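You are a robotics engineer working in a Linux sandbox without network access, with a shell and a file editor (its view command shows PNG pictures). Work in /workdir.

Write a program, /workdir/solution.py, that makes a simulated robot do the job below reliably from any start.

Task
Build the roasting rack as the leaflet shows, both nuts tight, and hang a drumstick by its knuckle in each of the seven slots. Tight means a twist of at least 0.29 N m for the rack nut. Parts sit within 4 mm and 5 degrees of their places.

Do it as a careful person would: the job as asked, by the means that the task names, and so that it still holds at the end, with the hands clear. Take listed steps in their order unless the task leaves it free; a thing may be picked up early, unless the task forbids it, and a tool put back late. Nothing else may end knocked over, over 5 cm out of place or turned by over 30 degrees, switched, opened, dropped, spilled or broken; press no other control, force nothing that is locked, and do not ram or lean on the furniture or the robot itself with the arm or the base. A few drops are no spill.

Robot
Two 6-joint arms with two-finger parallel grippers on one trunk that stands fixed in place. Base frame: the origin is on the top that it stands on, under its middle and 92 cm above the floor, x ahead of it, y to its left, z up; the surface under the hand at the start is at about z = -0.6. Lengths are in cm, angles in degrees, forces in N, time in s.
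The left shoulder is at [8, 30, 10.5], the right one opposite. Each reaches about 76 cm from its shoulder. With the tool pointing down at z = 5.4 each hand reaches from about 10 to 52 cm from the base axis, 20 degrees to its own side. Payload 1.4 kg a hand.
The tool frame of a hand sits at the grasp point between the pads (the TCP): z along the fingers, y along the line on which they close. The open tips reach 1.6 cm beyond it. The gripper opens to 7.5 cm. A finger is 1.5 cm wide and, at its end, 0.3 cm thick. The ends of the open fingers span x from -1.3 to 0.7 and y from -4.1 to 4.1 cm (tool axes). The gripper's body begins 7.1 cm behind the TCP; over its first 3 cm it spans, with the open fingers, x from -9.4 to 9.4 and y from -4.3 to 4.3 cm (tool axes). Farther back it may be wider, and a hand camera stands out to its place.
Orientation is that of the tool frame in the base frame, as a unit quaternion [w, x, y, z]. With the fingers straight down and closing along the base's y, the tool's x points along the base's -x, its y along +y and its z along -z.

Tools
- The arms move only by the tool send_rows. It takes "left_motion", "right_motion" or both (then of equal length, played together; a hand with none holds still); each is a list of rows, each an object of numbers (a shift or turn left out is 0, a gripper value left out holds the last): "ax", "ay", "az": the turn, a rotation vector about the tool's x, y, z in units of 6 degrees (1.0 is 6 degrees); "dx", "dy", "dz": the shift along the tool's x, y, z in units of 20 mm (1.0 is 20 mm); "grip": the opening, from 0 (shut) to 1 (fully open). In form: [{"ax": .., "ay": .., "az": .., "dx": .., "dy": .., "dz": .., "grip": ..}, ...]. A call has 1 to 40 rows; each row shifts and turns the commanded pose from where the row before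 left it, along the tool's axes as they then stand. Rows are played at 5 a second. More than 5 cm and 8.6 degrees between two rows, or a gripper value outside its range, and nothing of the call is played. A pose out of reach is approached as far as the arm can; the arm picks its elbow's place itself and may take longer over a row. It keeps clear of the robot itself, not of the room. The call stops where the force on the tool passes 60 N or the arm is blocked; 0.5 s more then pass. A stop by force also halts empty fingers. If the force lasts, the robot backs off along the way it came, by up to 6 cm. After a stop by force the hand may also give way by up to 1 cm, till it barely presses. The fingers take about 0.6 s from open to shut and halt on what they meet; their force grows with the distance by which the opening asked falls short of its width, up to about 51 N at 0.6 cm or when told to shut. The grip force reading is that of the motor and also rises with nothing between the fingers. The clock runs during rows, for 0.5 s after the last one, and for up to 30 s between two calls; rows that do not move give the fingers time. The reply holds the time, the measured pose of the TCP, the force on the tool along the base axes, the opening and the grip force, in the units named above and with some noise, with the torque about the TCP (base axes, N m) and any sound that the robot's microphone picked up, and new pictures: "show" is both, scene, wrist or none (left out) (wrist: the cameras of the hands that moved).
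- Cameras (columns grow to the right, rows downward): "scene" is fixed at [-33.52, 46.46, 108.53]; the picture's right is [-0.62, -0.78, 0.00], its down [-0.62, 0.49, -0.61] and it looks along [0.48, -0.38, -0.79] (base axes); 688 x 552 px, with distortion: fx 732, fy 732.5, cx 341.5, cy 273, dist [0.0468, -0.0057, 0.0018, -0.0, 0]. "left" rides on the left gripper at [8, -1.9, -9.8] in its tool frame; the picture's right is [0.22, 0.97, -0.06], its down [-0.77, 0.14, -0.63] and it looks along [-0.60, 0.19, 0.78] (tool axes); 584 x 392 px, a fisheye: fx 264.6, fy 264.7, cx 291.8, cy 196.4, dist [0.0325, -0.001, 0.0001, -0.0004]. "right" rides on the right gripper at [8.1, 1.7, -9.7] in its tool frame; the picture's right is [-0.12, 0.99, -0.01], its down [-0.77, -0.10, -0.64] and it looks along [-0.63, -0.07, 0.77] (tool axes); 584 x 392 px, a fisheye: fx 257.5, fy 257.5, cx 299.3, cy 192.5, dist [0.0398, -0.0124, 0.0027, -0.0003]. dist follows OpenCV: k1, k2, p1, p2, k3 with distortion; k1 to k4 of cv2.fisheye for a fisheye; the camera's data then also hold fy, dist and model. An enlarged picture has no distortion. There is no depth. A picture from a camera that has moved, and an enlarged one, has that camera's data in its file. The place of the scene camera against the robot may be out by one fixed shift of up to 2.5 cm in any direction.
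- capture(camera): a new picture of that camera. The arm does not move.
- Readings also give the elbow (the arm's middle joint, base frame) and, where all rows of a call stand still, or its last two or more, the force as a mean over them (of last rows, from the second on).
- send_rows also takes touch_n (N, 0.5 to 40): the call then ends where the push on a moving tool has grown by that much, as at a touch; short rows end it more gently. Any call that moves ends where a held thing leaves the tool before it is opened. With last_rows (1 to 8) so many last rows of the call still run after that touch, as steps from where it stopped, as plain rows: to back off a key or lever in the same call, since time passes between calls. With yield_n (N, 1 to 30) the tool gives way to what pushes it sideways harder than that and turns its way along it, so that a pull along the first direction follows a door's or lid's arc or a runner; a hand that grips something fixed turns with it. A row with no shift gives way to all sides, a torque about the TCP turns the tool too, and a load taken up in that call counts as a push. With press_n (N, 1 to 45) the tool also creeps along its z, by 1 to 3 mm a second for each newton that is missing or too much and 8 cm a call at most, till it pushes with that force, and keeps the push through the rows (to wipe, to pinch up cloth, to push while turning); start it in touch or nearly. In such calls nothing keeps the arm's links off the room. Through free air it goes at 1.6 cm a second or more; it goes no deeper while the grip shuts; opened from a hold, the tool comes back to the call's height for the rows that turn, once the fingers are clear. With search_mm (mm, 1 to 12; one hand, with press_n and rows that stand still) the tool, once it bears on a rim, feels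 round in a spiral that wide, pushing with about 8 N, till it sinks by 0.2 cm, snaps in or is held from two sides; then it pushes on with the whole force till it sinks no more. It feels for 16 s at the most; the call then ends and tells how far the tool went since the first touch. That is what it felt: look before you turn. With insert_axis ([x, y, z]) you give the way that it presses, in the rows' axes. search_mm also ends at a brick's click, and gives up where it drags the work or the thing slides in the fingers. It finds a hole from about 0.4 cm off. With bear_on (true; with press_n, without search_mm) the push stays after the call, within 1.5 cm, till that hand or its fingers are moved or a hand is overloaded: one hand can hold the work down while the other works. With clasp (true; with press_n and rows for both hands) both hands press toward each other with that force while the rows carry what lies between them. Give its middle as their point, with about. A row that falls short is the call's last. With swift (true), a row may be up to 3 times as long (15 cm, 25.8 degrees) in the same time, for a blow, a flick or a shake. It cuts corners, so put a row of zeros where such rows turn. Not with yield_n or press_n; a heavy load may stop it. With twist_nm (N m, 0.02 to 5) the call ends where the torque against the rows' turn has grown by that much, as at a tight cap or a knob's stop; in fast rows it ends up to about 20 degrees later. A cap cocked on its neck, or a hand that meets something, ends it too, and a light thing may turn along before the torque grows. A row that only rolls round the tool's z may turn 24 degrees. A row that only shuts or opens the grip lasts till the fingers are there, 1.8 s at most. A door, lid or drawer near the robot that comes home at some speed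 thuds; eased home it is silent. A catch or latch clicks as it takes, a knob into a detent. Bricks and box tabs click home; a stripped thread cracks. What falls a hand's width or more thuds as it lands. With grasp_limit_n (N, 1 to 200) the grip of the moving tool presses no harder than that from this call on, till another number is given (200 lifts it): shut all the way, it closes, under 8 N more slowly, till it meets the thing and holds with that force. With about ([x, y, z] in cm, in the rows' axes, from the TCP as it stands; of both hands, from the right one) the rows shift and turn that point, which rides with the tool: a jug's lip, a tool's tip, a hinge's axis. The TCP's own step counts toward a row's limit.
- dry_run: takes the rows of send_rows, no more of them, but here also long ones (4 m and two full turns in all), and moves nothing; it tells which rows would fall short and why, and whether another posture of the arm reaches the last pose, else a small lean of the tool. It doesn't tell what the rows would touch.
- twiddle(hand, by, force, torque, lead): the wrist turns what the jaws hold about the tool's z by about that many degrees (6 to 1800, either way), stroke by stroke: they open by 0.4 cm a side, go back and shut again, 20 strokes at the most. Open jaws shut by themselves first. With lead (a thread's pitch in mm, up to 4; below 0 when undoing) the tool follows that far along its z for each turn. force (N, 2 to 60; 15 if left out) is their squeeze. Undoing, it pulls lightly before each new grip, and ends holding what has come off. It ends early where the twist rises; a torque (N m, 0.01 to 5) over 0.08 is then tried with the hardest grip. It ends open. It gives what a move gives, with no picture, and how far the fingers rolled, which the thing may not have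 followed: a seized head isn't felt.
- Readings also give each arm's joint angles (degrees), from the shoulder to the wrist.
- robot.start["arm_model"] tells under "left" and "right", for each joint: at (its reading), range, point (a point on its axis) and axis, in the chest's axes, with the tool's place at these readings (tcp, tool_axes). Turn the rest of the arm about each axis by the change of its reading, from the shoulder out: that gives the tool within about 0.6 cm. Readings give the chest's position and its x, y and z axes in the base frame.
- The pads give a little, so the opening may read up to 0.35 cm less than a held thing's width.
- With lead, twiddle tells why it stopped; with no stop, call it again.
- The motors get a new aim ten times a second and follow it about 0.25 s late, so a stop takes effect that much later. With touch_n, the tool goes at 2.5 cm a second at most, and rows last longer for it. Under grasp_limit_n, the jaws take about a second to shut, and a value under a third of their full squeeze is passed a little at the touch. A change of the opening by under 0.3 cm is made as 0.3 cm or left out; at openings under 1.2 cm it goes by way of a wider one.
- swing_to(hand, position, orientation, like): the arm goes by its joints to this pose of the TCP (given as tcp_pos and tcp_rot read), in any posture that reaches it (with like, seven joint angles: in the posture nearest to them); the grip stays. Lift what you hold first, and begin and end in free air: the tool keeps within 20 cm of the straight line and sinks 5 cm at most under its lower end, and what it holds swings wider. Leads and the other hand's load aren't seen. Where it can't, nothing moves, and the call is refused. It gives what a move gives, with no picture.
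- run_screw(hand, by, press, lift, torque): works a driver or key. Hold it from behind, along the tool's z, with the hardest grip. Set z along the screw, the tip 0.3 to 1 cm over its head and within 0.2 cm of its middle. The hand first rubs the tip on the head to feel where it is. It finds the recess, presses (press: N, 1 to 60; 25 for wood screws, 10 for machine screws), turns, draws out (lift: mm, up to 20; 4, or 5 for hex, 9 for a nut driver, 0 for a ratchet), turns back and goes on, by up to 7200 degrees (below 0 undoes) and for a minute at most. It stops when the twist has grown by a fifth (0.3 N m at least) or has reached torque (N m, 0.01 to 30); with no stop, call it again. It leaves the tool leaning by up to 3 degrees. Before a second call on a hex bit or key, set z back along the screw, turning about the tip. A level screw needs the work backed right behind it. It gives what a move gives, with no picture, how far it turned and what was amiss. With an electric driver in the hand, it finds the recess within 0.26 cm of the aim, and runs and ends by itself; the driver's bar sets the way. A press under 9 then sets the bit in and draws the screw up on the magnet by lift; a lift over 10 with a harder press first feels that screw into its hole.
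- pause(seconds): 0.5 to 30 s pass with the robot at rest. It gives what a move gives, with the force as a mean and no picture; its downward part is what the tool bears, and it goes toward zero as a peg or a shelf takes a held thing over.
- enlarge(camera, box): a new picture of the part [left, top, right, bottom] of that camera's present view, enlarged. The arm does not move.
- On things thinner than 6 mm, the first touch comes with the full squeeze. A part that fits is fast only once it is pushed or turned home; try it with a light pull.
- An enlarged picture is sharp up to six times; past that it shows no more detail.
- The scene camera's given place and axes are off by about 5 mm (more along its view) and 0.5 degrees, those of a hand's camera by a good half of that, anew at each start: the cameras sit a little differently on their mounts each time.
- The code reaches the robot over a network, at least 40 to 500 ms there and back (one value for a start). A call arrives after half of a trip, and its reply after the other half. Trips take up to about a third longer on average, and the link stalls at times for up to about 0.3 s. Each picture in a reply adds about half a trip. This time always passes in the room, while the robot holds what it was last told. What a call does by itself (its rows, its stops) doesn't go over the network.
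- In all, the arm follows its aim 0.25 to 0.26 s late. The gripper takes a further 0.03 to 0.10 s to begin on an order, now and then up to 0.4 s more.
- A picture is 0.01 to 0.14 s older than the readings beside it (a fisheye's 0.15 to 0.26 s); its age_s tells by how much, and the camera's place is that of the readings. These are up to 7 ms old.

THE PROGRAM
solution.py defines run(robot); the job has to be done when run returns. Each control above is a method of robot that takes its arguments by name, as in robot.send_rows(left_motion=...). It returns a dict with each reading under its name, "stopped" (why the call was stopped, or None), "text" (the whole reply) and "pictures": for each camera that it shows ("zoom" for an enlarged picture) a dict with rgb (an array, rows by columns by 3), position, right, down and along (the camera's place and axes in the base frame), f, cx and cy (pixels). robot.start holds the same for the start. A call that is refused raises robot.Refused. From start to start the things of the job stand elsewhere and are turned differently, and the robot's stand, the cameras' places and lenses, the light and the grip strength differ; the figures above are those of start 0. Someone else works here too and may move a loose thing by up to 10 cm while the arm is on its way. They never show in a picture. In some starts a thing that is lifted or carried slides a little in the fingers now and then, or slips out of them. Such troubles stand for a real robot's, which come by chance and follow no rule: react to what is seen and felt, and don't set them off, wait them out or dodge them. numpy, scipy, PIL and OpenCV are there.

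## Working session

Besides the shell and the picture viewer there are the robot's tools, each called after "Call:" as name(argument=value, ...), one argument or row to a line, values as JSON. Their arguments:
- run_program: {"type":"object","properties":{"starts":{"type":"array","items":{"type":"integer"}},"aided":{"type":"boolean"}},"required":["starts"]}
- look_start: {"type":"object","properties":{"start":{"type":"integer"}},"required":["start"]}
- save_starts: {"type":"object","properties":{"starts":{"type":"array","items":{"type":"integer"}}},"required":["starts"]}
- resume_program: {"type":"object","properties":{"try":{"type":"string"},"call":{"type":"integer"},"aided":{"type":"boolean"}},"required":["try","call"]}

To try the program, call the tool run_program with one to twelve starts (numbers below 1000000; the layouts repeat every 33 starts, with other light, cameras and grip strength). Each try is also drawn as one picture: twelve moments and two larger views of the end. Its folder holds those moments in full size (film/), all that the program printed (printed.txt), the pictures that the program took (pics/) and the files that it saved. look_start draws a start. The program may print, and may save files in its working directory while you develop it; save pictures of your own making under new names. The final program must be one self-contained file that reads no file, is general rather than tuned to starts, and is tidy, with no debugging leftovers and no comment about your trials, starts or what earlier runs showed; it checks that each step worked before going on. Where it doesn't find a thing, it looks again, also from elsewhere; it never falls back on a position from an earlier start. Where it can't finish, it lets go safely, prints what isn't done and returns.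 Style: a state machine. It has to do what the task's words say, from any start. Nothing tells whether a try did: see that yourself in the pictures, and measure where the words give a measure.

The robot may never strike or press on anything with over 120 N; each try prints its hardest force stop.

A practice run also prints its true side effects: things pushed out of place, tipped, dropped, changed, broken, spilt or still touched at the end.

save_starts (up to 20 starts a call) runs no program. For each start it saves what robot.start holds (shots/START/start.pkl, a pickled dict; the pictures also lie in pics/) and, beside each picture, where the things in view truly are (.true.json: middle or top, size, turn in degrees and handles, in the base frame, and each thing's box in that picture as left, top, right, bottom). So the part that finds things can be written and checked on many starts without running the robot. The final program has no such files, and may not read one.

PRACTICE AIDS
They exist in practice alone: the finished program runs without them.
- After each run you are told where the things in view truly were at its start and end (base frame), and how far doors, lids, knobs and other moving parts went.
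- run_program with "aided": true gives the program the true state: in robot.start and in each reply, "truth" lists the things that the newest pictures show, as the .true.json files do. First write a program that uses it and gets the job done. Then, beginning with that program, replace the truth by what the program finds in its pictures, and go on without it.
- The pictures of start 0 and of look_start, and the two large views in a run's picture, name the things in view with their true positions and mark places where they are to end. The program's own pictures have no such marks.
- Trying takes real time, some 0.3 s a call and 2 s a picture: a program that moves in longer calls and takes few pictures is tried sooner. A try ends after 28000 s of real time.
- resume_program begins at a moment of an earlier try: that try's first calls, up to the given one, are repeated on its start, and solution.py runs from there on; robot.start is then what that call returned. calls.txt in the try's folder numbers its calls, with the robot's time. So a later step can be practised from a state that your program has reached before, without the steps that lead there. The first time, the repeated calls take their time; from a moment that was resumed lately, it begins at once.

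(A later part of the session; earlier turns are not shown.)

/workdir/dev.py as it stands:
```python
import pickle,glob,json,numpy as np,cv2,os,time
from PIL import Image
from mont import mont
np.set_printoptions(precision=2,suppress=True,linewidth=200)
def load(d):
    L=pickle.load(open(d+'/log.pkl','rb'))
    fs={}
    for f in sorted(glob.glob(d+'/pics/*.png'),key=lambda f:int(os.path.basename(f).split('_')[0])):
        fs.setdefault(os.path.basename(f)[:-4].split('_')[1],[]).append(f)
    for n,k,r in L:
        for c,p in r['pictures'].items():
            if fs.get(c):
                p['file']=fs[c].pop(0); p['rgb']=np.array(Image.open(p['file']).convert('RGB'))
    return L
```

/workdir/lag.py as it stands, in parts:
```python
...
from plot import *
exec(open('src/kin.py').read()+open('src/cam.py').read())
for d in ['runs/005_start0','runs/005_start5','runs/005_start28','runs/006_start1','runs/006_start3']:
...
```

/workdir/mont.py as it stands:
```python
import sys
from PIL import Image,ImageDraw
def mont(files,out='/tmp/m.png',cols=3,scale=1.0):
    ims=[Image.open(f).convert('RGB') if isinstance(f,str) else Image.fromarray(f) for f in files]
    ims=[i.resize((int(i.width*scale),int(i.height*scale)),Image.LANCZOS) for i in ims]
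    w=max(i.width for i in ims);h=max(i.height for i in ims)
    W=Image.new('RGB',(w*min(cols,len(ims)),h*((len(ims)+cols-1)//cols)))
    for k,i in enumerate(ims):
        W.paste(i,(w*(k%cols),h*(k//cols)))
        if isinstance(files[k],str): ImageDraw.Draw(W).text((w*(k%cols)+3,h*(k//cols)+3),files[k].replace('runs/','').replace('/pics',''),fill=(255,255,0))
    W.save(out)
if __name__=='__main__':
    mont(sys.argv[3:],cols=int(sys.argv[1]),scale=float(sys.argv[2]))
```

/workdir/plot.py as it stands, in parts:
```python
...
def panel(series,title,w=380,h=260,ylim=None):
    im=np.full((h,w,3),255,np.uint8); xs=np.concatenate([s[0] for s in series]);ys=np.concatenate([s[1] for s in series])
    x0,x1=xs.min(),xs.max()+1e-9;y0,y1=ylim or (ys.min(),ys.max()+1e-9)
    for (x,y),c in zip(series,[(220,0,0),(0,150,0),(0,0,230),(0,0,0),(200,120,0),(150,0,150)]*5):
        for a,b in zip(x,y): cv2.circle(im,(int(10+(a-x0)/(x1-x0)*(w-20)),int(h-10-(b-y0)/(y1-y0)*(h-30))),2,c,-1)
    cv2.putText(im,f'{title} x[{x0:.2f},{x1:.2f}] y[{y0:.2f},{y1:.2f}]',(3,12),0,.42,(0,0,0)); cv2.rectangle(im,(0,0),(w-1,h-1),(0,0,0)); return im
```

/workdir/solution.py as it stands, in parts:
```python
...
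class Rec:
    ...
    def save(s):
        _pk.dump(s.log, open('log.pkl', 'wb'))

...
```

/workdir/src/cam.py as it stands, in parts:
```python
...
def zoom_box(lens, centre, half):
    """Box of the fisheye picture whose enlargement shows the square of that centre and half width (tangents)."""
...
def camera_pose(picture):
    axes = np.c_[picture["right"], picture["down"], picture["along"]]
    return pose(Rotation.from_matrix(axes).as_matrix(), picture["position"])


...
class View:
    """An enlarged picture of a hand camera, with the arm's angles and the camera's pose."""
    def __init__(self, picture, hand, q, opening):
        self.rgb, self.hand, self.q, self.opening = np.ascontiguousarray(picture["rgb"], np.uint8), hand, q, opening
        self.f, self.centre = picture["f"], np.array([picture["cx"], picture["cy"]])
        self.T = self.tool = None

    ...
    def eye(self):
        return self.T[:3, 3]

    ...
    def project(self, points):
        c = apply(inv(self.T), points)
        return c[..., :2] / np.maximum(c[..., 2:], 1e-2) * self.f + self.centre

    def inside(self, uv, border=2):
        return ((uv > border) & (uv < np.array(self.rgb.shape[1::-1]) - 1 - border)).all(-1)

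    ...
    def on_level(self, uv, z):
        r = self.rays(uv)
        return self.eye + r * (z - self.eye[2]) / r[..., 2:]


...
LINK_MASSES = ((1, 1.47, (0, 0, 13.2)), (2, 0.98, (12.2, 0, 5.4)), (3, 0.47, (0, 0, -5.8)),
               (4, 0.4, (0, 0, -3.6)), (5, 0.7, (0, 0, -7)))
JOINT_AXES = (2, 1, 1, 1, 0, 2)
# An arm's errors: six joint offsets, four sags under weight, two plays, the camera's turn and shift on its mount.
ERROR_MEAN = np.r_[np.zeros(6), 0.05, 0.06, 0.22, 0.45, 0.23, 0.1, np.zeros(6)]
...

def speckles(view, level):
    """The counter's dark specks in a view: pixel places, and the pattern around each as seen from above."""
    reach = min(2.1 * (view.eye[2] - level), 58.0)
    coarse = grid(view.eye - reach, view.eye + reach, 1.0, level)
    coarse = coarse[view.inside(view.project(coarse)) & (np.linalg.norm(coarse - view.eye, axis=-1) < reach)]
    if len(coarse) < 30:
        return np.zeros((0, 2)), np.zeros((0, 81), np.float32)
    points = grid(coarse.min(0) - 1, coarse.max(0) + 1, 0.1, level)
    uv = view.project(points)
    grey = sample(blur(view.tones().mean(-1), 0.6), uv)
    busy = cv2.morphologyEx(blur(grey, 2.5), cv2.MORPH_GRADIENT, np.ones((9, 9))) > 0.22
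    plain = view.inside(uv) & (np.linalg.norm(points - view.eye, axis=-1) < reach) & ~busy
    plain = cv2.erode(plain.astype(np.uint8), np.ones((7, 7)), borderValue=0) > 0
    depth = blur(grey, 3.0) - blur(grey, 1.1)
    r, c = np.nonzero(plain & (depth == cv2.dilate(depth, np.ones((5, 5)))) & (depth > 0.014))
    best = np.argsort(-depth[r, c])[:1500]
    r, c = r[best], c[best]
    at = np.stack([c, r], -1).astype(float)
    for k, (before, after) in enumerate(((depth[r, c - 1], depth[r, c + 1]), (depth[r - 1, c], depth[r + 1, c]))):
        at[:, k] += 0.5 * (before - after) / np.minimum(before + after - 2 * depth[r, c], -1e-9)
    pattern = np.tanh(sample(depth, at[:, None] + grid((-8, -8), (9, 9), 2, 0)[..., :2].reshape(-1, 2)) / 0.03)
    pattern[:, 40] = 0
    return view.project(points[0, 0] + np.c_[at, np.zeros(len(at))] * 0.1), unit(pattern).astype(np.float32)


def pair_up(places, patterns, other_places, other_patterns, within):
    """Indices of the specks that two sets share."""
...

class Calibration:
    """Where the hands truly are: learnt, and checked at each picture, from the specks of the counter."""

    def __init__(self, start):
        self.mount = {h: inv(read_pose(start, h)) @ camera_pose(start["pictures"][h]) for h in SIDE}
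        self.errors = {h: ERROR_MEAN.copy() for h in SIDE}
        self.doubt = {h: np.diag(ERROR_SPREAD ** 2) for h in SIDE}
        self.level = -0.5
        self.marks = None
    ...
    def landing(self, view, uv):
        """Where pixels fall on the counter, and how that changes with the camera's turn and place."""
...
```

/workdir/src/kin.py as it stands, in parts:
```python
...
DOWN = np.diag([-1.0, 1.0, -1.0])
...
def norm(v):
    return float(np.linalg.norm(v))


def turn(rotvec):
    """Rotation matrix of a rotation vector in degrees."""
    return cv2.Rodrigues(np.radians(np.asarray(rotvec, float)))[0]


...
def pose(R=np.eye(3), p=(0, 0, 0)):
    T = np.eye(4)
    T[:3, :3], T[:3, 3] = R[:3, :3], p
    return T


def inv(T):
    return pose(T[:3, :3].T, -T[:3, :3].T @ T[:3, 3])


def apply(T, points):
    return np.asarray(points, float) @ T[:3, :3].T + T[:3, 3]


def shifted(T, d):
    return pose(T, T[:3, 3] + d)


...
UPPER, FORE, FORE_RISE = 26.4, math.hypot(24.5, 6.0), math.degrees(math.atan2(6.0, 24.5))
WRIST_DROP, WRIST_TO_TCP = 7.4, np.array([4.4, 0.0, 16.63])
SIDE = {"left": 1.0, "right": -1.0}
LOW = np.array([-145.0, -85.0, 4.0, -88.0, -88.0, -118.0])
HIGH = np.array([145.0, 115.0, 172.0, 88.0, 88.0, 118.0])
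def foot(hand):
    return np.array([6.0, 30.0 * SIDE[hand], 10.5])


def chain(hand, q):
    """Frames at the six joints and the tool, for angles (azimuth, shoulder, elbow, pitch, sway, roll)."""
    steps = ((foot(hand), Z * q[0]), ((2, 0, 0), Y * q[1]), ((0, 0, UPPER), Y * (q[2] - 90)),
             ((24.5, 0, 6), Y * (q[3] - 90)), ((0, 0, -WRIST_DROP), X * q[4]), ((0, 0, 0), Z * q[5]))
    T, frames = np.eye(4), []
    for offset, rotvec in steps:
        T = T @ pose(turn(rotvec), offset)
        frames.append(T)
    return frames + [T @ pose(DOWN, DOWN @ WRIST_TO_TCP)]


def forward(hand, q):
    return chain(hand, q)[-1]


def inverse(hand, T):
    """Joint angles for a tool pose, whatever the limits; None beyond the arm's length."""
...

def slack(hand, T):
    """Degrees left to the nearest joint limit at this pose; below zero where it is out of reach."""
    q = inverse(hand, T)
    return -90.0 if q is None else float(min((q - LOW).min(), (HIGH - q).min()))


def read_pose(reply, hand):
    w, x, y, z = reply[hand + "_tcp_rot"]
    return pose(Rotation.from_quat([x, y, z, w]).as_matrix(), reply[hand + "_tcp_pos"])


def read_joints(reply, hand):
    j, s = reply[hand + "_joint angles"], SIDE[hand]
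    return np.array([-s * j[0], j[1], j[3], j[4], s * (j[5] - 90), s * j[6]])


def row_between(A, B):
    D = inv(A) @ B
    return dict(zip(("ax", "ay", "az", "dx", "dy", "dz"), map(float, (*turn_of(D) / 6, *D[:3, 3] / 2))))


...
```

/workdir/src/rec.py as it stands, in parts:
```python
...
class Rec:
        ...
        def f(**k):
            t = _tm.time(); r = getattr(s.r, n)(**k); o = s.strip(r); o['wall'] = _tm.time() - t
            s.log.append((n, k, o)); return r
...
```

```bash
cd /workdir && grep -v '^left\|^chest\|^right_\|^$' runs/007_start0/out.txt | cut -c1-260; python3 -c "
from dev import *; from plot import *
D=np.load('runs/007_start0/D.npy'); n=len(D)//2
mont([panel([(D[:n,j],D[:n,6+j]),(D[n:,j],D[n:,6+j])],'J%d'%(j+1)) for j in range(6)]+[panel([(D[n:,0],D[n:,12+j]) for j in range(3)],'F'),panel([(D[n:,0],D[n:,15+j]) for j in range(3)],'T')],cols=4)"
```

```text
go dq [-0.24 -0.72  0.63 -0.24  0.31 -0.55] p [35.87 -5.15 20.16] F [-3.6, -3.2, -4.1] None [-0.01, -0.07, 0.01] 4.6 None
dith dq [ 0.    0.04 -0.11  0.03  0.17 -0.28] p [35.97 -4.93 20.03] F [-1.1, -0.4, -1.3] None [0.02, -0.03, -0.03] 8.0 None
dith dq [ 0.08  0.06 -0.13  0.2  -0.26 -0.15] p [35.98 -5.03 20.01] F [-0.3, -0.2, -0.3] None [0.0, 0.0, 0.0] 11.4 None
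end dq [-0.31 -0.38  0.59 -0.38 -0.41 -0.39] p [35.64 -4.64 19.77] F [-1.8, -2.3, -2.2] None [0.01, 0.0, -0.05] 48.7 None
pause dq [-0.31 -0.38  0.59 -0.38 -0.41 -0.39] p [35.64 -4.64 19.77] F [-0.4, -1.8, -2.3] [-1.79, -1.87, -2.01] [0.04, -0.01, -0.02] 54.2 None
go dq [-0.78  0.95 -1.06  0.45  0.33  0.83] p [21.45 -6.95  7.99] F [2.2, 1.9, 0.7] None [-0.01, 0.04, 0.04] 55.8 None
dith dq [-0.05  0.23  0.06  0.06  0.08  0.1 ] p [20.97 -7.06  7.88] F [-0.1, 0.6, -0.4] None [-0.03, -0.03, -0.03] 59.2 None
dith dq [-0.11  0.12 -0.02  0.24  0.08  0.01] p [20.97 -7.1   7.97] F [0.7, 1.6, -0.2] None [-0.01, 0.02, -0.04] 62.6 None
end dq [-0.41 -0.55  0.48 -0.26 -0.29 -0.46] p [20.64 -6.86  8.05] F [-0.6, -2.8, 0.1] None [0.0, -0.02, 0.0] 99.6 None
pause dq [-0.41 -0.55  0.48 -0.26 -0.29 -0.46] p [20.64 -6.86  8.05] F [-1.7, -2.3, -0.8] [-0.74, -1.8, -0.63] [0.0, -0.04, 0.01] 105.2 None
go dq [ 0.19  0.3  -0.38  0.32  0.28 -0.03] p [20.88 -6.87  8.03] F [1.2, 2.3, 0.5] None [-0.01, 0.02, -0.02] 106.0 None
dith dq [-0.07 -0.11  0.3  -0.18 -0.    0.13] p [21.   -7.08  7.93] F [1.3, 1.2, 0.6] None [0.01, 0.02, 0.0] 109.4 None
touch dq [0. 0. 0. 0. 0. 0.] p [20.87 -7.22  3.97] F [-1.4, -2.2, -0.6] None [0.02, 0.0, 0.01] 112.4 stopped in row 12 (right hand): the force on the tool changed by as much as was asked; the commanded pose now lies on the row's line, as far along as the tool 
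clock: 112.4
right joints allow a turn about the tool's z of: [110.0, -130.0]
stopped in row 12 (right hand): the force on the tool changed by as much as was asked; the commanded pose now lies on the row's line, as far along as the tool got
still dq [-0.02 -0.09  0.11 -0.18  0.04  0.02] p [20.88 -7.2   3.96] F [-0.8, -0.4, 0.1] [-0.62, -0.81, -0.06] [0.0, 0.04, 0.01] 113.6 None
up dq [ 0.04  1.    0.61 -0.95 -0.   -0.04] p [20.86 -7.2   6.24] F [-0.3, 0.1, -0.7] None [0.02, -0.02, 0.02] 115.0 None
dith dq [ 0.01  0.51  0.28 -0.37 -0.02 -0.16] p [20.85 -7.23  6.62] F [0.1, -0.1, -0.2] None [0.0, 0.04, -0.02] 118.4 None
press dq [0. 0. 0. 0. 0. 0.] p [21.04 -6.95  3.9 ] F [1.1, 2.4, 9.6] [0.37, 0.93, 4.98] [-0.03, 0.03, 0.01] 123.0 None
clock: 123.0
right joints allow a turn about the tool's z of: [110.0, -130.0]
still dq [0. 0. 0. 0. 0. 0.] p [21.04 -6.95  3.9 ] F [0.7, 2.5, 9.5] [0.7, 1.98, 9.51] [-0.04, 0.01, -0.01] 124.2 None
up dq [ 0.11  1.56  2.57 -2.64 -0.04 -0.06] p [20.79 -7.24  5.11] F [-0.9, -0.9, -1.1] None [0.05, 0.0, -0.03] 125.6 None
dith dq [ 0.18  1.19  1.87 -1.82 -0.06 -0.18] p [20.8  -7.16  5.58] F [-0.4, -1.0, -0.2] None [-0.02, -0.01, -0.01] 129.0 None
swing dq [ 0.06  0.58  0.77 -0.52 -0.04 -0.26] p [20.86 -7.14  7.43] F [-0.1, 0.2, -2.2] None [0.04, 0.01, -0.03] 129.9 None
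clock: 129.9
dith dq [ 0.1   0.    0.19 -0.13 -0.1  -0.04] p [20.96 -7.02  7.92] F [-0.2, -1.1, 0.2] None [0.0, 0.02, 0.03] 133.3 None
twiddle dq [ 0.09 -0.02  0.19 -0.11 -0.1  -0.03] p [20.96 -7.03  7.93] F [-0.3, -0.1, -0.1] [-0.73, -0.95, -0.63] [0.0, 0.02, 0.04] 135.4 the jaws are shut, and hold nothing
clock: 135.4
fingers rolled: 0.0
strokes: 0
stopped: the jaws are shut, and hold nothing
dith dq [ 0.03  0.16  0.37 -0.37 -0.04  0.03] p [20.98 -7.03  7.77] F [0.9, 0.7, 0.0] None [-0.01, 0.02, 0.01] 138.8 None
step dq [ 0.02 -0.37 -1.25  1.05  0.06 -0.07] p [21.15 -6.72  3.87] F [0.9, 0.9, 5.2] [1.0, 1.83, 4.45] [-0.05, 0.03, -0.03] 141.6 None
step dq [ 0.06 -0.67 -1.58  1.58 -0.   -0.11] p [21.15 -6.71  3.85] F [1.9, 2.8, 7.6] [1.36, 1.61, 7.56] [-0.09, 0.07, -0.01] 142.8 None
step dq [ 0.01 -0.91 -1.97  2.22 -0.   -0.1 ] p [21.17 -6.73  3.84] F [-0.3, 1.3, 8.1] [-0.01, 1.34, 9.47] [-0.01, -0.03, -0.01] 144.0 None
step dq [ 0.08 -1.17 -2.34  2.84 -0.   -0.03] p [21.14 -6.72  3.82] F [0.8, 1.3, 11.5] [0.63, 2.03, 12.32] [-0.01, -0.03, 0.03] 145.2 None
step dq [ 0.1  -1.43 -2.72  3.48 -0.   -0.04] p [21.13 -6.72  3.81] F [1.2, 2.4, 13.7] [0.94, 2.21, 14.09] [-0.08, 0.04, 0.0] 146.6 None
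step dq [ 0.11 -1.84 -2.94  3.96  0.04 -0.06] p [21.11 -6.71  3.8 ] F [0.1, 2.4, 14.9] [1.15, 2.53, 15.74] [-0.07, -0.01, 0.0] 147.8 None
step dq [ 0.12 -2.19 -3.21  4.47 -0.02 -0.07] p [21.12 -6.72  3.78] F [1.0, 1.6, 16.9] [1.18, 2.08, 17.44] [-0.06, 0.02, 0.0] 149.0 None
step dq [ 0.09 -2.62 -3.4   4.95  0.02 -0.04] p [21.12 -6.73  3.77] F [1.0, 1.9, 19.7] [1.0, 2.25, 19.33] [-0.11, 0.05, 0.04] 150.2 None
step dq [ 0.08 -2.98 -3.78  5.59 -0.04 -0.18] p [21.14 -6.72  3.8 ] F [0.4, 1.0, 20.0] [0.86, 1.81, 20.62] [-0.1, 0.03, -0.05] 151.4 None
step dq [ 0.1  -3.33 -4.04  6.14  0.06 -0.05] p [21.11 -6.71  3.78] F [0.1, 1.4, 22.3] [0.6, 1.29, 22.56] [-0.08, 0.04, 0.0] 152.6 None
step dq [ 0.01 -3.78 -4.21  6.59  0.1  -0.11] p [21.13 -6.73  3.76] F [-0.1, 1.2, 23.9] [0.08, 1.37, 24.32] [-0.09, 0.02, 0.01] 153.8 None
step dq [ 0.09 -4.07 -4.32  7.2  -0.04 -0.19] p [21.06 -6.83  3.66] F [-0.5, 0.3, 26.6] [0.05, 0.55, 26.51] [-0.08, -0.02, 0.0] 155.0 None
step dq [ 0.16 -4.4  -4.6   7.82 -0.04 -0.1 ] p [21.03 -6.83  3.64] F [-1.4, 0.1, 28.3] [-0.77, -0.05, 27.74] [-0.05, 0.0, 0.01] 156.2 None
step dq [ 0.12 -4.82 -4.68  8.32 -0.04 -0.22] p [21.   -6.89  3.58] F [0.3, 0.9, 29.7] [-0.04, 0.6, 28.95] [-0.14, 0.03, 0.0] 157.4 None
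step dq [ 0.02 -5.03 -4.9   8.85  0.02 -0.12] p [21.02 -6.93  3.48] F [0.1, 0.0, 30.9] [-0.34, 0.54, 31.03] [-0.06, 0.03, 0.01] 158.6 None
step dq [ 0.08 -5.36 -4.83  9.1   0.02 -0.18] p [20.96 -6.96  3.31] F [-0.9, 0.4, 31.3] [-0.23, 0.31, 31.9] [-0.08, -0.02, 0.02] 159.8 None
```

View /tmp/m.png

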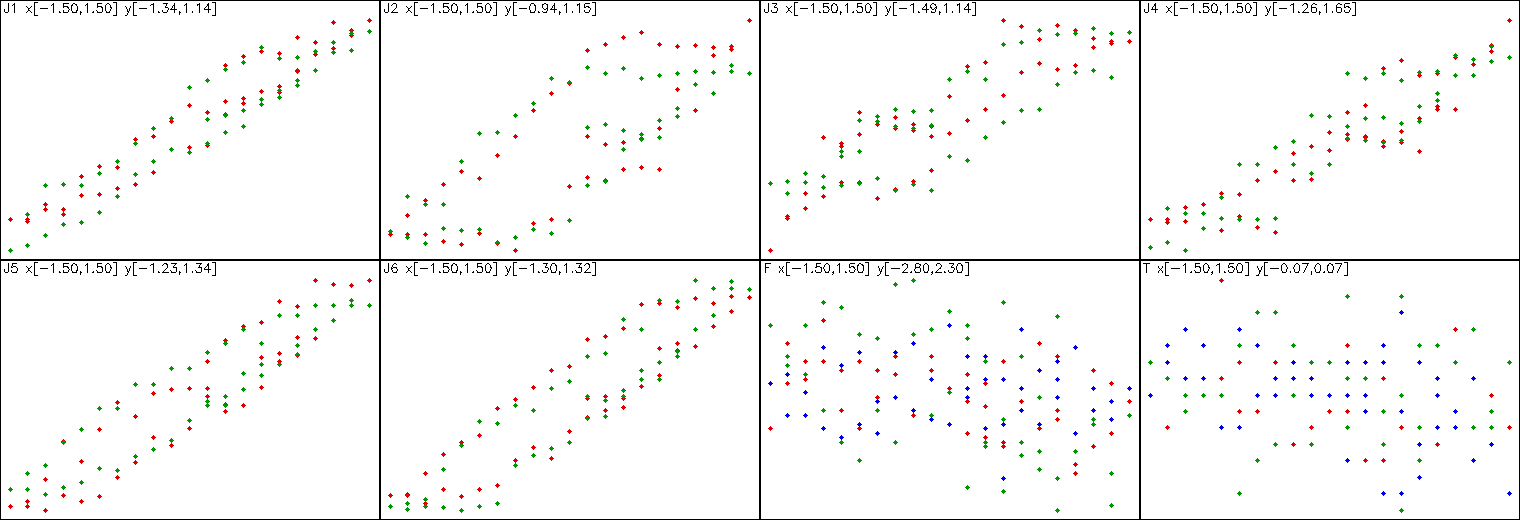

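```bash
cd /workdir
python3 - <<'E'
s=open('src/kin.py').read()
a=s.index('def chain(');b=s.index('def forward(')
s=s[:a]+'''def chain(hand, q):
    """Frames at the six joints and the tool, for angles (azimuth, shoulder, elbow, pitch, sway, roll)."""
    angles = np.radians(np.asarray(q) - (0, 0, 90, 90, 0, 0))
    offsets = (foot(hand), (2, 0, 0), (0, 0, UPPER), (24.5, 0, 6), (0, 0, -WRIST_DROP), (0, 0, 0))
    T, frames = np.eye(4), []
    for k, (offset, axis) in enumerate(zip(offsets, JOINT_AXES)):
        step = np.zeros(angles.shape[:-1] + (4, 4)) + pose(p=offset)
        a, b, sine = (axis + 1) % 3, (axis + 2) % 3, np.sin(angles[..., k])
        step[..., a, a] = step[..., b, b] = np.cos(angles[..., k])
        step[..., b, a], step[..., a, b] = sine, -sine
        T = T @ step
        frames.append(T)
    return frames + [T @ pose(DOWN, DOWN @ WRIST_TO_TCP)]


'''+s[b:]
s=s.replace('SIDE = {','JOINT_AXES = (2, 1, 1, 1, 0, 2)\nSIDE = {')
a=s.index('def slack(');b=s.index('def read_pose(')
s=s[:a]+'''def slack(q):
    """Degrees left to the nearest joint limit; below zero where the angles are out of reach."""
    return -90.0 if q is None else float(min((q - LOW).min(), (HIGH - q).min()))


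'''+s[b:]
a=s.index('def read_joints(');b=s.index('def row_between(')
s=s[:a]+s[b:]
open('src/kin.py','w').write(s)

s=open('src/cam.py').read()
a=s.index('JOINT_AXES = ');b=s.index('def speckles')
s=s[:a]+'''# An arm's errors: six joint offsets, four sags under weight, two plays, the camera's turn and shift on its mount,
# and the shift of the arm's foot against the counter, whose top is the plane z = 0 of all that follows.
ERROR_MEAN = np.r_[np.zeros(6), 0.06, 0.06, 0.22, 0.38, 0.23, 0.08, np.zeros(8), 0.5]
ERROR_SPREAD = np.r_[1.5, 0.7, 1.0, 2, 2, 3, 0.02, 0.03, 0.1, 0.3, 0.08, 0.08, [0.3] * 3, 0.4, 0.3, 0.4, [0.03] * 3]
SHARED_SPREAD = np.r_[np.zeros(18), 0.3, 0.3, 0.5]
ERROR_DOUBT = np.kron(np.eye(2), np.diag(ERROR_SPREAD ** 2)) + np.kron(np.ones((2, 2)), np.diag(SHARED_SPREAD ** 2))
PLAY_SPREAD = np.array([0.25, 0.08, 0.1, 0.15, 0.3, 0.15])
N_ERRORS = len(ERROR_DOUBT)
OWN_ERRORS = {"left": slice(0, N_ERRORS // 2), "right": slice(N_ERRORS // 2, N_ERRORS)}


'''+s[b:]
s=s.replace('def speckles(view, level):','def speckles(view):').replace('2.1 * (view.eye[2] - level)','2.1 * view.eye[2]').replace('reach, 1.0, level)','reach, 1.0, 0)').replace('+ 1, 0.1, level)','+ 1, 0.1, 0)')
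a=s.index('class Calibration')
s=s[:a]+'''def landing(view, uv):
    """Where pixels fall on the counter, and how that changes with the camera's turn and place."""
    points = view.on_level(uv, 0)
    v = points - view.eye
    slide = np.zeros((len(v), 2, 3))
    slide[:, 0, 0] = slide[:, 1, 1] = 1
    slide[:, :, 2] = -v[:, :2] / v[:, 2:]
    return points, np.concatenate([np.cross(v[:, None], slide), slide], -1)


def error_terms(hand, q):
    """How each of an arm's errors adds to its joint angles."""
    frames = chain(hand, q)
    weights = [(k, apply(frames[k], c), 0.0981 * m) for k, m, c in LINK_MASSES]
    M = np.eye(6, len(ERROR_MEAN))
    for j in range(1, 5):
        axis, at = frames[j][:3, JOINT_AXES[j]], frames[j][:3, 3]
        M[j, 5 + j] = sum(w * (axis[1] * (c[0] - at[0]) - axis[0] * (c[1] - at[1])) for k, c, w in weights if k >= j)
    M[3, 10], M[4, 11] = math.tanh(M[3, 8] / 0.1), math.tanh(M[4, 9] / 0.1)
    return M


class Calibration:
    """Where the hands truly are: learnt, and checked at each picture, from the specks of the counter."""

    def __init__(self, start):
        self.mount = {h: inv(read_pose(start, h)) @ camera_pose(start["pictures"][h]) for h in SIDE}
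        self.errors, self.doubt = np.tile(ERROR_MEAN, 2), ERROR_DOUBT
        self.marks, self.patterns = np.zeros((0, 3)), np.zeros((0, 81), np.float32)

    def offset(self, hand, q):
        return error_terms(hand, q) @ self.errors[OWN_ERRORS[hand]]

    def stand(self, hand):
        return self.errors[OWN_ERRORS[hand]][18:]

    def camera(self, hand):
        """The camera's true pose in the tool frame."""
        e, mount = self.errors[OWN_ERRORS[hand]], self.mount[hand]
        return pose(turn(e[12:15]) @ mount[:3, :3], mount[:3, 3] + e[15:18])

    def view(self, picture, hand, opening):
        view = View(picture, hand, inverse(hand, camera_pose(picture) @ inv(self.mount[hand])), opening)
        self.place(view, np.zeros(6))
        return view

    def place(self, view, play):
        """Set a view's pose; gives how its turn and place change with the errors and the play."""
        hand, terms = view.hand, error_terms(view.hand, view.q)
        frames = [shifted(f, self.stand(hand)) for f in chain(hand, view.q + self.offset(hand, view.q) + play)]
        view.play, view.tool, view.T = play.copy(), frames[-1], frames[-1] @ self.camera(hand)
        axes = np.radians([f[:3, a] for f, a in zip(frames, JOINT_AXES)])
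        joints = np.c_[axes, np.cross(axes, [view.eye - f[:3, 3] for f in frames[:6]])].T
        own = joints @ terms
        own[:3, 12:15], own[3:, 15:18], own[3:, 18:] = np.radians(view.tool[:3, :3]), view.tool[:3, :3], np.eye(3)
        J = np.c_[np.zeros((6, N_ERRORS)), joints]
        J[:, OWN_ERRORS[hand]] = own
        return J

    def learn(self, views):
        """Fit both arms to overlapping views and map the specks; gives the views that are tied in."""
        plays = np.zeros((len(views), 6))
        for within, tolerances in ((7.0, (5, 2, 0.5, 0.2, 0.1, 0.05)), (0.6, (0.1, 0.05, 0.04))):
            found = [speckles(v) for v in views]
            places = [v.on_level(uv, 0) for v, (uv, _) in zip(views, found)]
            pairs = [(a, b, *pair_up(places[a], found[a][1], places[b], found[b][1], within))
                     for a in range(len(views)) for b in range(a)]
            pairs = [p for p in pairs if len(p[2])]
            for tolerance in tolerances:
                self.adjust(views, plays, found, pairs, tolerance)
        places = [v.on_level(uv, 0) for v, (uv, _) in zip(views, found)]
        sums, counts = [p.copy() for p in places], [np.ones(len(p)) for p in places]
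        for a, b, i, j in pairs:
            good = np.linalg.norm(places[a][i] - places[b][j], axis=1) < 0.08
            for one, k, other, m in ((a, i[good], b, j[good]), (b, j[good], a, i[good])):
                sums[one][k] += places[other][m]
                counts[one][k] += 1
        count = np.concatenate(counts)
        marks, patterns = np.concatenate(sums) / count[:, None], np.concatenate([f[1] for f in found])
        shared = np.nonzero(count > 1)[0]
        shared = shared[np.unique(np.round(marks[shared] / 0.15), axis=0, return_index=True)[1]]
        self.marks, self.patterns, self.doubt = marks[shared], patterns[shared], ERROR_DOUBT
        return [v for v, specks in zip(views, found) if self.locate(v, specks)]

    def adjust(self, views, plays, found, pairs, tolerance):
        """One Gauss-Newton step over both arms' errors and each view's play."""
        H = linalg.block_diag(np.linalg.inv(ERROR_DOUBT), np.diag(np.tile(PLAY_SPREAD, len(views)) ** -2.0))
        g = H @ np.r_[self.errors - np.tile(ERROR_MEAN, 2), plays.ravel()]
        chains, landings = np.zeros((len(views), 6, len(g))), []
        for k, view in enumerate(views):
            chains[k][:, np.r_[:N_ERRORS, N_ERRORS + 6 * k + np.arange(6)]] = self.place(view, plays[k])
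            landings.append(landing(view, found[k][0]))
        for a, b, i, j in pairs:
            e = (landings[a][0][i] - landings[b][0][j])[:, :2]
            w = 0.08 ** -2 / (1 + (e ** 2).sum(1) / tolerance ** 2) ** 2
            J, C = np.concatenate([landings[a][1][i], -landings[b][1][j]], -1), np.r_[chains[a], chains[b]]
            # A misfit counts relative to the cameras' height, or shrinking the whole scene would lessen it.
            J[:, :, [5, 11]] -= e[:, :, None] / (views[a].eye[2] + views[b].eye[2])
            weighted = (J * w[:, None, None]).reshape(-1, 12).T
            H += C.T @ (weighted @ J.reshape(-1, 12)) @ C
            g += C.T @ (weighted @ e.ravel())
        step = -np.linalg.solve(H, g)
        self.errors += step[:N_ERRORS]
        plays += step[N_ERRORS:].reshape(-1, 6)
        for view, play in zip(views, plays):
            self.place(view, play)

    def locate(self, view, specks=None):
        """Tie a view to the mapped specks and refine the arms' errors by it; tells whether that worked."""
        uv, patterns = specks or speckles(view)
        shown = view.inside(view.project(self.marks), -10)
        marks = self.marks[shown]
        i, j = pair_up(view.on_level(uv, 0), patterns, marks, self.patterns[shown], 1.5)
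        if len(i) < 20:
            return False
        before, x = self.errors, np.zeros(N_ERRORS + 6)
        prior = linalg.block_diag(np.linalg.inv(self.doubt), np.diag(PLAY_SPREAD ** -2.0))
        for tolerance in (2, 0.3, 0.1, 0.04, 0.04):
            chained = self.place(view, x[N_ERRORS:])
            points, J = landing(view, uv[i])
            e, J = (points - marks[j])[:, :2], J @ chained
            w = 0.05 ** -2 / (1 + (e ** 2).sum(1) / tolerance ** 2) ** 2
            H = prior + np.einsum("n,nai,naj->ij", w, J, J, optimize=True)
            x -= np.linalg.solve(H, prior @ x + np.einsum("n,nai,na->i", w, J, e))
            self.errors = before + x[:N_ERRORS]
        self.doubt = np.linalg.inv(H)[:N_ERRORS, :N_ERRORS]
        self.place(view, x[N_ERRORS:])
        return True
'''
s=s.replace('self.T = self.tool = None','self.T = self.tool = self.play = None')
open('src/cam.py','w').write(s)
E
cat > cal.py <<'E'
from dev import *
import sys
exec(open('src/kin.py').read()+open('src/cam.py').read())
for d in sys.argv[1:]:
    L=load(d); cal=Calibration(L[0][2]); V=[];F=[]
    for i,(n,k,r) in enumerate(L):
        if n=='enlarge':
            v=cal.view(r['pictures']['zoom'],k['camera'],L[i-1][2][k['camera']+'_opening']); (V if v.f<350 else F).append(v)
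    t=time.time(); W=cal.learn(V); print(d,len(W),len(cal.marks),'stand',cal.stand('left'),cal.stand('right'),'t %.1f'%(time.time()-t),np.std([v.play for v in W],0))
    for v in F: cal.place(v,np.zeros(6))
    pickle.dump((cal.__dict__,[v.__dict__ for v in W],[v.__dict__ for v in F]),open(d+'/cal.pkl','wb'))
E
python3 cal.py runs/006_*
```

```text
runs/006_start1 20 3096 stand [ 0.   -0.05  1.79] [0.   0.04 1.79] t 5.3 [0.12 0.07 0.09 0.04 0.32 0.06]
runs/006_start10 20 3802 stand [ 0.02 -0.03  0.69] [0.01 0.03 0.71] t 5.6 [0.11 0.04 0.05 0.03 0.21 0.05]
runs/006_start14 20 3140 stand [ 0.01 -0.01  1.22] [-0.    0.    1.26] t 5.0 [0.11 0.07 0.09 0.05 0.31 0.09]
runs/006_start21 20 3234 stand [0.01 0.01 0.39] [ 0.01 -0.02  0.41] t 4.7 [0.11 0.05 0.05 0.04 0.14 0.05]
runs/006_start24 20 3413 stand [ 0.01 -0.02  1.29] [0.   0.02 1.29] t 4.8 [0.11 0.05 0.07 0.03 0.21 0.06]
runs/006_start3 20 2656 stand [ 0.01 -0.01  1.26] [0.01 0.01 1.27] t 4.7 [0.12 0.06 0.08 0.04 0.29 0.06]
runs/006_start32 20 3029 stand [-0.   -0.03  1.19] [-0.01  0.02  1.21] t 4.7 [0.11 0.04 0.07 0.04 0.14 0.05]
runs/006_start9 20 1937 stand [-0.    0.01  0.89] [-0.01  0.    0.89] t 4.5 [0.12 0.04 0.04 0.04 0.3  0.08]
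```

```bash
cd /workdir && cat > src/kin.py <<'E'
import math

import cv2
import numpy as np
from scipy import linalg, ndimage, optimize, spatial
from scipy.spatial.transform import Rotation

# ---------------------------------------------------------------- geometry
X, Y, Z = np.eye(3)
DOWN = np.diag([-1.0, 1.0, -1.0])


def norm(v):
    return np.linalg.norm(v, axis=-1)


def unit(v):
    return np.asarray(v, float) / np.maximum(norm(v), 1e-12)[..., None]


def turn(axis, angle=1.0):
    """Rotation matrices of the rotation vectors axis * angle, in degrees."""
    w = np.radians(np.asarray(axis, float) * np.asarray(angle, float)[..., None])
    return Rotation.from_rotvec(w.reshape(-1, 3)).as_matrix().reshape(w.shape + (3,))


def turn_of(R):
    return np.degrees(Rotation.from_matrix(R[..., :3, :3]).as_rotvec())


def pose(R=np.eye(3), p=(0, 0, 0)):
    T = np.zeros(np.broadcast_shapes(R.shape[:-2], np.shape(p)[:-1]) + (4, 4))
    T[..., :3, :3], T[..., :3, 3], T[..., 3, 3] = R[..., :3, :3], p, 1
    return T


def inv(T):
    return np.linalg.inv(T)


def apply(T, points):
    return np.asarray(points, float) @ T[:3, :3].T + T[:3, 3]


def shifted(T, d):
    return pose(T, T[..., :3, 3] + d)


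def wrap(angle, period=360.0):
    return (angle + period / 2) % period - period / 2


def heading(v):
    return np.degrees(np.arctan2(v[..., 1], v[..., 0]))


def combinations(*values):
    """Every combination of the given values, as one flat array for each."""
    return [a.ravel() for a in np.meshgrid(*values, indexing="ij")]


def line(A, B, step=1.0, step_deg=5.0):
    """Poses from A, which is left out, straight to B."""
    w, d = turn_of(inv(A) @ B), B[:3, 3] - A[:3, 3]
    shares = np.linspace(0, 1, 1 + max(1, math.ceil(norm(d) / step), math.ceil(norm(w) / step_deg)))[1:]
    return pose(A[:3, :3] @ turn(w, shares), A[:3, 3] + d * shares[:, None])


# -------------------------------------------------------------- kinematics
UPPER, FORE, FORE_RISE = 26.4, math.hypot(24.5, 6.0), math.atan2(6.0, 24.5)
WRIST_DROP, WRIST_TO_TCP = 7.4, np.array([4.4, 0.0, 16.63])
JOINT_AXES = (2, 1, 1, 1, 0, 2)
SIDE = {"left": 1.0, "right": -1.0}
LOW = np.array([-145.0, -85.0, 4.0, -88.0, -88.0, -118.0])
HIGH = np.array([145.0, 115.0, 172.0, 88.0, 88.0, 118.0])


def foot(hand):
    return np.array([6.0, 30.0 * SIDE[hand], 10.5])


def chain(hand, q):
    """Frames at the six joints and the tool, for angles (azimuth, shoulder, elbow, pitch, sway, roll)."""
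    angles = np.radians(np.asarray(q) - (0, 0, 90, 90, 0, 0))
    offsets = (foot(hand), (2, 0, 0), (0, 0, UPPER), (24.5, 0, 6), (0, 0, -WRIST_DROP), (0, 0, 0))
    T, frames = np.eye(4), []
    for k, (offset, axis) in enumerate(zip(offsets, JOINT_AXES)):
        step = np.zeros(angles.shape[:-1] + (4, 4)) + pose(p=offset)
        a, b, sine = (axis + 1) % 3, (axis + 2) % 3, np.sin(angles[..., k])
        step[..., a, a] = step[..., b, b] = np.cos(angles[..., k])
        step[..., b, a], step[..., a, b] = sine, -sine
        T = T @ step
        frames.append(T)
    return frames + [T @ pose(DOWN, DOWN @ WRIST_TO_TCP)]


def forward(hand, q):
    return chain(hand, q)[-1]


def inverse(hand, T):
    """Joint angles for tool poses, whatever the limits; not a number beyond the arm's length."""
    w = T[..., :3, 3] - T[..., :3, :3] @ WRIST_TO_TCP - foot(hand)
    M = turn(Z, -heading(w)) @ T[..., :3, :3] @ DOWN
    pitch = np.arctan2(M[..., 0, 2], M[..., 2, 2])
    sway, roll = -np.arcsin(np.clip(M[..., 1, 2], -1, 1)), np.arctan2(M[..., 1, 0], M[..., 1, 1])
    r, h = norm(w[..., :2]) - 2 + WRIST_DROP * np.sin(pitch), w[..., 2] + WRIST_DROP * np.cos(pitch)
    cosine = (r * r + h * h - UPPER ** 2 - FORE ** 2) / (2 * UPPER * FORE)
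    bend = np.arccos(np.where(abs(cosine) < 0.985, cosine, np.nan))
    shoulder, elbow = np.arctan2(r, h) - np.arctan2(FORE * np.sin(bend), UPPER + FORE * cosine), bend + FORE_RISE
    return np.degrees(np.stack([np.radians(heading(w)), shoulder, elbow, pitch + math.pi - shoulder - elbow, sway, roll], -1))


def slack(q):
    """Degrees left to the nearest joint limit; below zero where the angles are out of reach."""
    return np.nan_to_num(np.minimum(q - LOW, HIGH - q).min(-1), nan=-90.0)


def read_pose(reply, hand):
    w, x, y, z = reply[hand + "_tcp_rot"]
    return pose(Rotation.from_quat([x, y, z, w]).as_matrix(), reply[hand + "_tcp_pos"])
E
cat > src/arm.py <<'E'


# --------------------------------------------------------------------- arms
class Trouble(Exception):
    """A step did not go as planned."""


FULL_OPENING = 7.5
SHAKE = np.outer([0, 1, 1, -0.8, -0.8, 0.6, 0.6, -0.45, -0.45, 0.3, 0.3, -0.15, 0], [0.7, 1, -1.3, 0.8, 0.8, 0.9])


class Arm:
    """One arm. Its joint angles are those of the motors; its poses are the true ones."""

    def __init__(self, robot, hand, calibration):
        self.robot, self.hand, self.calibration = robot, hand, calibration
        self.lens, self.reply = robot.start["pictures"][hand], robot.start
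        self.aim, self.span = self.q, FULL_OPENING
        self.load = np.zeros((0, 4))

    @property
    def q(self):
        return inverse(self.hand, read_pose(self.reply, self.hand))

    @property
    def opening(self):
        return self.reply[self.hand + "_opening"]

    @property
    def force(self):
        return np.array(self.reply.get(self.hand + "_mean force") or self.reply[self.hand + "_wrist_force"])

    def tool(self, q=None):
        """The tool's pose at these angles, or where it stands."""
        q = self.q if q is None else q
        return shifted(forward(self.hand, q + self.calibration.offset(self.hand, q)), self.calibration.stand(self.hand))

    def angles(self, poses):
        q = inverse(self.hand, shifted(poses, -self.calibration.stand(self.hand)))
        return q - self.calibration.offset(self.hand, q - self.calibration.offset(self.hand, q))

    def send(self, path, span=None):
        """Play one row for each of these joint angles, ending with the fingers asked to this span."""
        path = np.vstack([self.aim, path])
        if slack(path[1:]).min() < -1.5:
            raise Trouble("a pose is out of reach")
        poses = forward(self.hand, path)
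        poses = np.concatenate([poses[:1]] + [line(a, b, 4.8, 8.3) for a, b in zip(poses, poses[1:])])
        steps = inv(poses[:-1]) @ poses[1:]
        rows = [dict(zip(("ax", "ay", "az", "dx", "dy", "dz"), map(float, r)))
                for r in np.c_[turn_of(steps) / 6, steps[:, :3, 3] / 2]]
        if span is not None:
            self.span, rows[0]["grip"] = span, float(np.clip(span / FULL_OPENING, 0, 1))
        for first in range(0, len(rows), 40):
            self.reply = self.robot.send_rows(**{self.hand + "_motion": rows[first:first + 40]})
            if self.reply["stopped"]:
                why = self.reply["stopped"]
                self.aim = self.q
                raise Trouble(why)
        self.aim = path[-1]

    def sweep(self, way, speed=4.0):
        """Go through joint angles, starting and ending softly; speed in cm a row."""
        corners = np.vstack([self.aim, way])
        for a, b in zip(corners, corners[1:]):
            poses = forward(self.hand, np.linspace(a, b, 9))
            steps = inv(poses[:-1]) @ poses[1:]
            length = np.maximum(norm(steps[:, :3, 3]), norm(turn_of(steps)) / 1.8).sum()
            pace = np.minimum(np.arange(1, math.ceil(length / speed) + 3), 3.0)
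            pace = np.cumsum(np.minimum(pace, pace[::-1]))
            self.send(a + np.outer(pace / pace[-1], b - a))

    def slide(self, target, step=1.0):
        """Go straight to a pose."""
        self.send(self.angles(line(self.tool(self.aim), target, step)))

    def settle(self):
        """Shake the joints' friction out, so that they come to rest where they are asked to."""
        self.send(np.clip(self.aim + SHAKE, LOW - 1, HIGH + 1))

    def wait(self, rows=2, span=None):
        self.send([self.aim] * rows, span)

    def picture(self, centre, half):
        reply = self.robot.enlarge(camera=self.hand, box=zoom_box(self.lens, centre, half))
        return self.calibration.view(reply["pictures"]["zoom"], self.hand, self.opening)

    def look(self, points, margin=1.0):
        """An enlarged picture of these points, tied to the counter where enough of it shows."""
        seen = apply(inv(self.tool() @ self.calibration.camera(self.hand)), np.reshape(points, (-1, 3)))
        depth = np.maximum(seen[:, 2:], 0.4 * norm(seen)[:, None])
        lo, hi = ((seen[:, :2] - margin) / depth).min(0), ((seen[:, :2] + margin) / depth).max(0)
        view = self.picture((lo + hi) / 2, max((hi - lo).max() / 2, 0.2))
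        self.calibration.locate(view)
        return view
E
python3 - <<'E'
s=open('src/cam.py').read()
a=s.index('def error_terms');b=s.index('class Calibration')
s=s[:a]+'''def error_terms(hand, q):
    """How each of an arm's errors adds to its joint angles."""
    frames = chain(hand, q)
    weights = [(k, frames[k][..., :3, :] @ (*c, 1), 0.0981 * m) for k, m, c in LINK_MASSES]
    M = np.zeros(np.shape(q) + ERROR_MEAN.shape) + np.eye(6, len(ERROR_MEAN))
    for j in range(1, 5):
        lever = sum(w * (c - frames[j][..., :3, 3]) for k, c, w in weights if k >= j)
        M[..., j, 5 + j] = np.cross(lever, frames[j][..., :3, JOINT_AXES[j]])[..., 2]
    M[..., 3, 10], M[..., 4, 11] = np.tanh(M[..., 3, 8] / 0.1), np.tanh(M[..., 4, 9] / 0.1)
    return M


'''+s[b:]
open('src/cam.py','w').write(s)
E
cat > src/dv.py <<'E'

import os as _os, traceback as _tb
SURVEY=[(3,-8,-22,84,0,0),(22,-12,-22,86,-25,60),(8,-5,-20,86,20,-100),(20,-12,-28,76,0,20),(30,0,-20,86,-25,110),(38,5,-20,86,25,-50),(48,15,-30,76,-10,30),(55,-5,-20,82,-30,-20),(50,12,-20,86,10,-112),(65,12,-18,86,-25,85)]
_out=open('out.txt','w')
def P(*a): print(*a,file=_out,flush=True)
def SJ(h,s):
    a,q2,p,q4,b,c=s; m=-SIDE[h]; return np.array([m*a,q2,180+p-q2-q4,q4,m*b,m*c])
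def survey(robot):
    cal=Calibration(robot.start); A={h:Arm(robot,h,cal) for h in SIDE}; V=[]
    for h,a in A.items():
        if h=='left': a.wait(3,1.1)
        T=a.tool(); ax=unit(np.cross(Z,T[:3,3]-foot(h))); k=np.arange(1,11)/10
        a.send(a.angles(pose(turn(-ax,35*k)@T[:3,:3],T[:3,3]+np.outer(k,Z)*(25-T[2,3]))))
        a.wait(1,1.1); a.sweep([SJ(h,SURVEY[0])])
    for h in ('right','left'):
        a=A[h]
        for s in SURVEY:
            a.sweep([SJ(h,s)]); a.wait(1); V.append(a.picture((0,-0.85),1.1))
        a.sweep([SJ(h,SURVEY[0])])
    return cal,A,cal.learn(V)
def aimcam(a,target,d,dist,n=3000,zmin=19):
    rng=np.random.default_rng(0); E=a.calibration.camera(a.hand)
    dd=unit(unit(d)+rng.normal(0,.12,(n,3))); eye=target+dd*dist*rng.uniform(.9,1.3,(n,1))
    ray=unit(np.c_[rng.uniform(-.5,.5,n),rng.uniform(-.8,-.45,n),np.ones(n)])
    R=turn(dd,rng.uniform(0,360,n))@turn(unit(np.cross(ray,-dd)),np.degrees(np.arccos((ray*-dd).sum(1))))
    T=pose(R,eye)@inv(E); q=a.angles(T)
    ok=(slack(q)>2)&(T[:,2,3]>zmin)&(eye[:,2]>zmin+2)&((T@[-9,0,-8,1])[:,2]>zmin)&(T[:,0,3]<44)
    return q[np.argmax(ok*1000-norm(eye-target-unit(d)*dist))] if ok.any() else None
E
cat > src/e5.py <<'E'

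def run(robot):
    robot = Rec(robot); W=[]
    try:
        cal,A,V=survey(robot); L,R=A['left'],A['right']
        def shots(a,name,t,ds,dist,m,zmin=19):
            for d in ds:
                q=aimcam(a,np.array(t),np.array(d,float),dist,zmin=zmin)
                if q is None: P('none',name,d); continue
                a.sweep([q]); a.wait(1); w=a.picture((0,-.7),1.0); ok=cal.locate(w); v=a.look(t,m); cal.place(v,w.play); v.name=name; W.append(v); P(name,ok,v.eye,w.play,cal.stand(a.hand))
        shots(R,'drum',(18.7,-21.8,2.4),[(0,0,1),(-1,0,1),(1,0,1.3)],20,7,9)
        R.sweep([SJ('right',SURVEY[3])])
        shots(R,'socket',(20.7,-7.2,2.8),[(0,0,1),(0,1,1),(1,0,1.3)],19,2,10)
        R.sweep([SJ('right',SURVEY[7])])
        shots(R,'tray',(19.9,4,2),[(0,0,1)],30,16)
        shots(R,'stud',(40.1,-5.6,14.3),[(0,0,1),(-1,-.3,.8),(-.3,-1,.8)],16,2)
        shots(R,'foot',(40.1,-5.6,2),[(-1,-.3,1.5),(-.3,-1,1.5)],25,2)
        shots(R,'nut',(36.4,.5,1.6),[(-1,-.3,1),(0,0,1)],25,2)
        shots(R,'rail',(44,5.9,2),[(-.3,-.2,1)],28,14)
        shots(R,'rail',(45,-2,2),[(-.3,0,1)],25,6)
        R.sweep([SJ('right',SURVEY[3])])
        q=aimcam(L,np.array([26,-14,22]),np.array([-.25,1,0]),30,zmin=17); L.sweep([q]); L.wait(2)
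        w=L.picture((0,-.85),1.1); P(cal.locate(w)); d=heading(w.eye-(26,-14,0))
        for yaw,span in ((d-90,7.5),(d,7.5),(d,2.5),(d-180,2.5)):
            R.sweep([R.angles(pose(turn(Z,yaw)@DOWN,(26,-14,13)))]); R.wait(4,span)
            v=L.look((26,-14,23),14); cal.place(v,w.play); v.name='hand'; v.other=R.tool(); v.oq=R.q; W.append(v)
        R.sweep([SJ('right',(10,20,-20,70,0,0))]); R.wait(2); v=L.look((22,-28,25),24); cal.place(v,w.play); v.name='arm'; v.other=R.tool(); v.oq=R.q; W.append(v)
    finally:
        robot.save(); _pk.dump((cal.__dict__,[v.__dict__ for v in V],[v.__dict__ for v in W]),open('cal.pkl','wb'))
E
cat src/{kin,cam,arm,rec,dv,e5}.py > solution.py
```

```text
(no output)
```

Call:
run_program(
  starts=[0],
)

```text
start 0: the program ran to its end; ended at 261 s after 154 calls; force stops 0; side effects: none; picture: runs/008_start0/film.png
truly, at the start (base frame, cm): drip tray middle [19.9, 4.0, 0.8], turned -86.0 degrees; rack post middle [35.7, 14.2, 7.4], turned 99.0 degrees; rack post middle [40.1, -5.6, 7.4], turned 109.0 degrees; slotted rail middle [44.0, 5.9, 1.4], turned 98.0 degrees; chicken drumstick middle [19.0, 28.9, 1.7], turned -3.0 degrees; chicken drumstick middle [26.0, 29.9, 1.7], turned -157.0 degrees; chicken drumstick middle [33.1, 27.6, 1.7], turned -6.0 degrees; chicken drumstick middle [18.7, -21.8, 1.8], turned -28.0 degrees; chicken drumstick middle [27.4, -24.1, 1.8], turned 166.0 degrees; chicken drumstick middle [34.1, -22.9, 1.8], turned -168.0 degrees; chicken drumstick middle [42.5, -24.4, 1.8], turned -156.0 degrees; rack nut middle [35.1, 6.3, 1.0], turned -66.0 degrees; rack nut middle [36.4, 0.5, 1.0], turned 43.0 degrees; long chicken board middle [31.5, -22.6, -0.2], turned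 -93.0 degrees; short chicken board middle [26.0, 28.3, -0.3], turned -86.0 degrees; front left burner knob middle [26.5, -43.4, 0.1], turned to 0.0 degrees (shut 0.0, open 180.0)
truly, at the end (base frame, cm): drip tray middle [19.9, 4.0, 0.8], turned -86.0 degrees; rack post middle [35.7, 14.2, 7.4], turned 99.0 degrees; rack post middle [40.1, -5.6, 7.4], turned 109.0 degrees; slotted rail middle [44.0, 5.9, 1.4], turned 98.0 degrees; chicken drumstick middle [19.0, 28.9, 1.7], turned -3.0 degrees; chicken drumstick middle [26.0, 29.9, 1.7], turned -157.0 degrees; chicken drumstick middle [33.1, 27.6, 1.7], turned -6.0 degrees; chicken drumstick middle [18.7, -21.8, 1.8], turned -28.0 degrees; chicken drumstick middle [27.4, -24.1, 1.8], turned 166.0 degrees; chicken drumstick middle [34.1, -22.9, 1.8], turned -168.0 degrees; chicken drumstick middle [42.5, -24.4, 1.8], turned -156.0 degrees; rack nut middle [35.1, 6.3, 1.0], turned -66.0 degrees; rack nut middle [36.4, 0.5, 1.0], turned 43.0 degrees; long chicken board middle [31.5, -22.6, -0.2], turned -93.0 degrees; front left burner knob middle [26.5, -43.4, 0.1], turned to 0.0 degrees (shut 0.0, open 180.0); rack parts board middle [41.0, 5.1, 0.7], turned -83.0 degrees
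truly, parts that move: front left burner knob turns from 0 (shut) to 180 (open) degrees: 0 at the start, 0 to 0 on the way, 0 at the end; kettle lid turns from 0 (shut) to 82 (open) degrees: -0 at the start, -0 to -0 on the way, -0 at the end; kettle switch turns from 0 (shut) to 14 (open) degrees: 0 at the start, 0 to 0 on the way, 0 at the end; top left unit drawer slides from 0 (shut) to 475 (open) mm: 0 at the start, 0 to 0 on the way, 0 at the end
```

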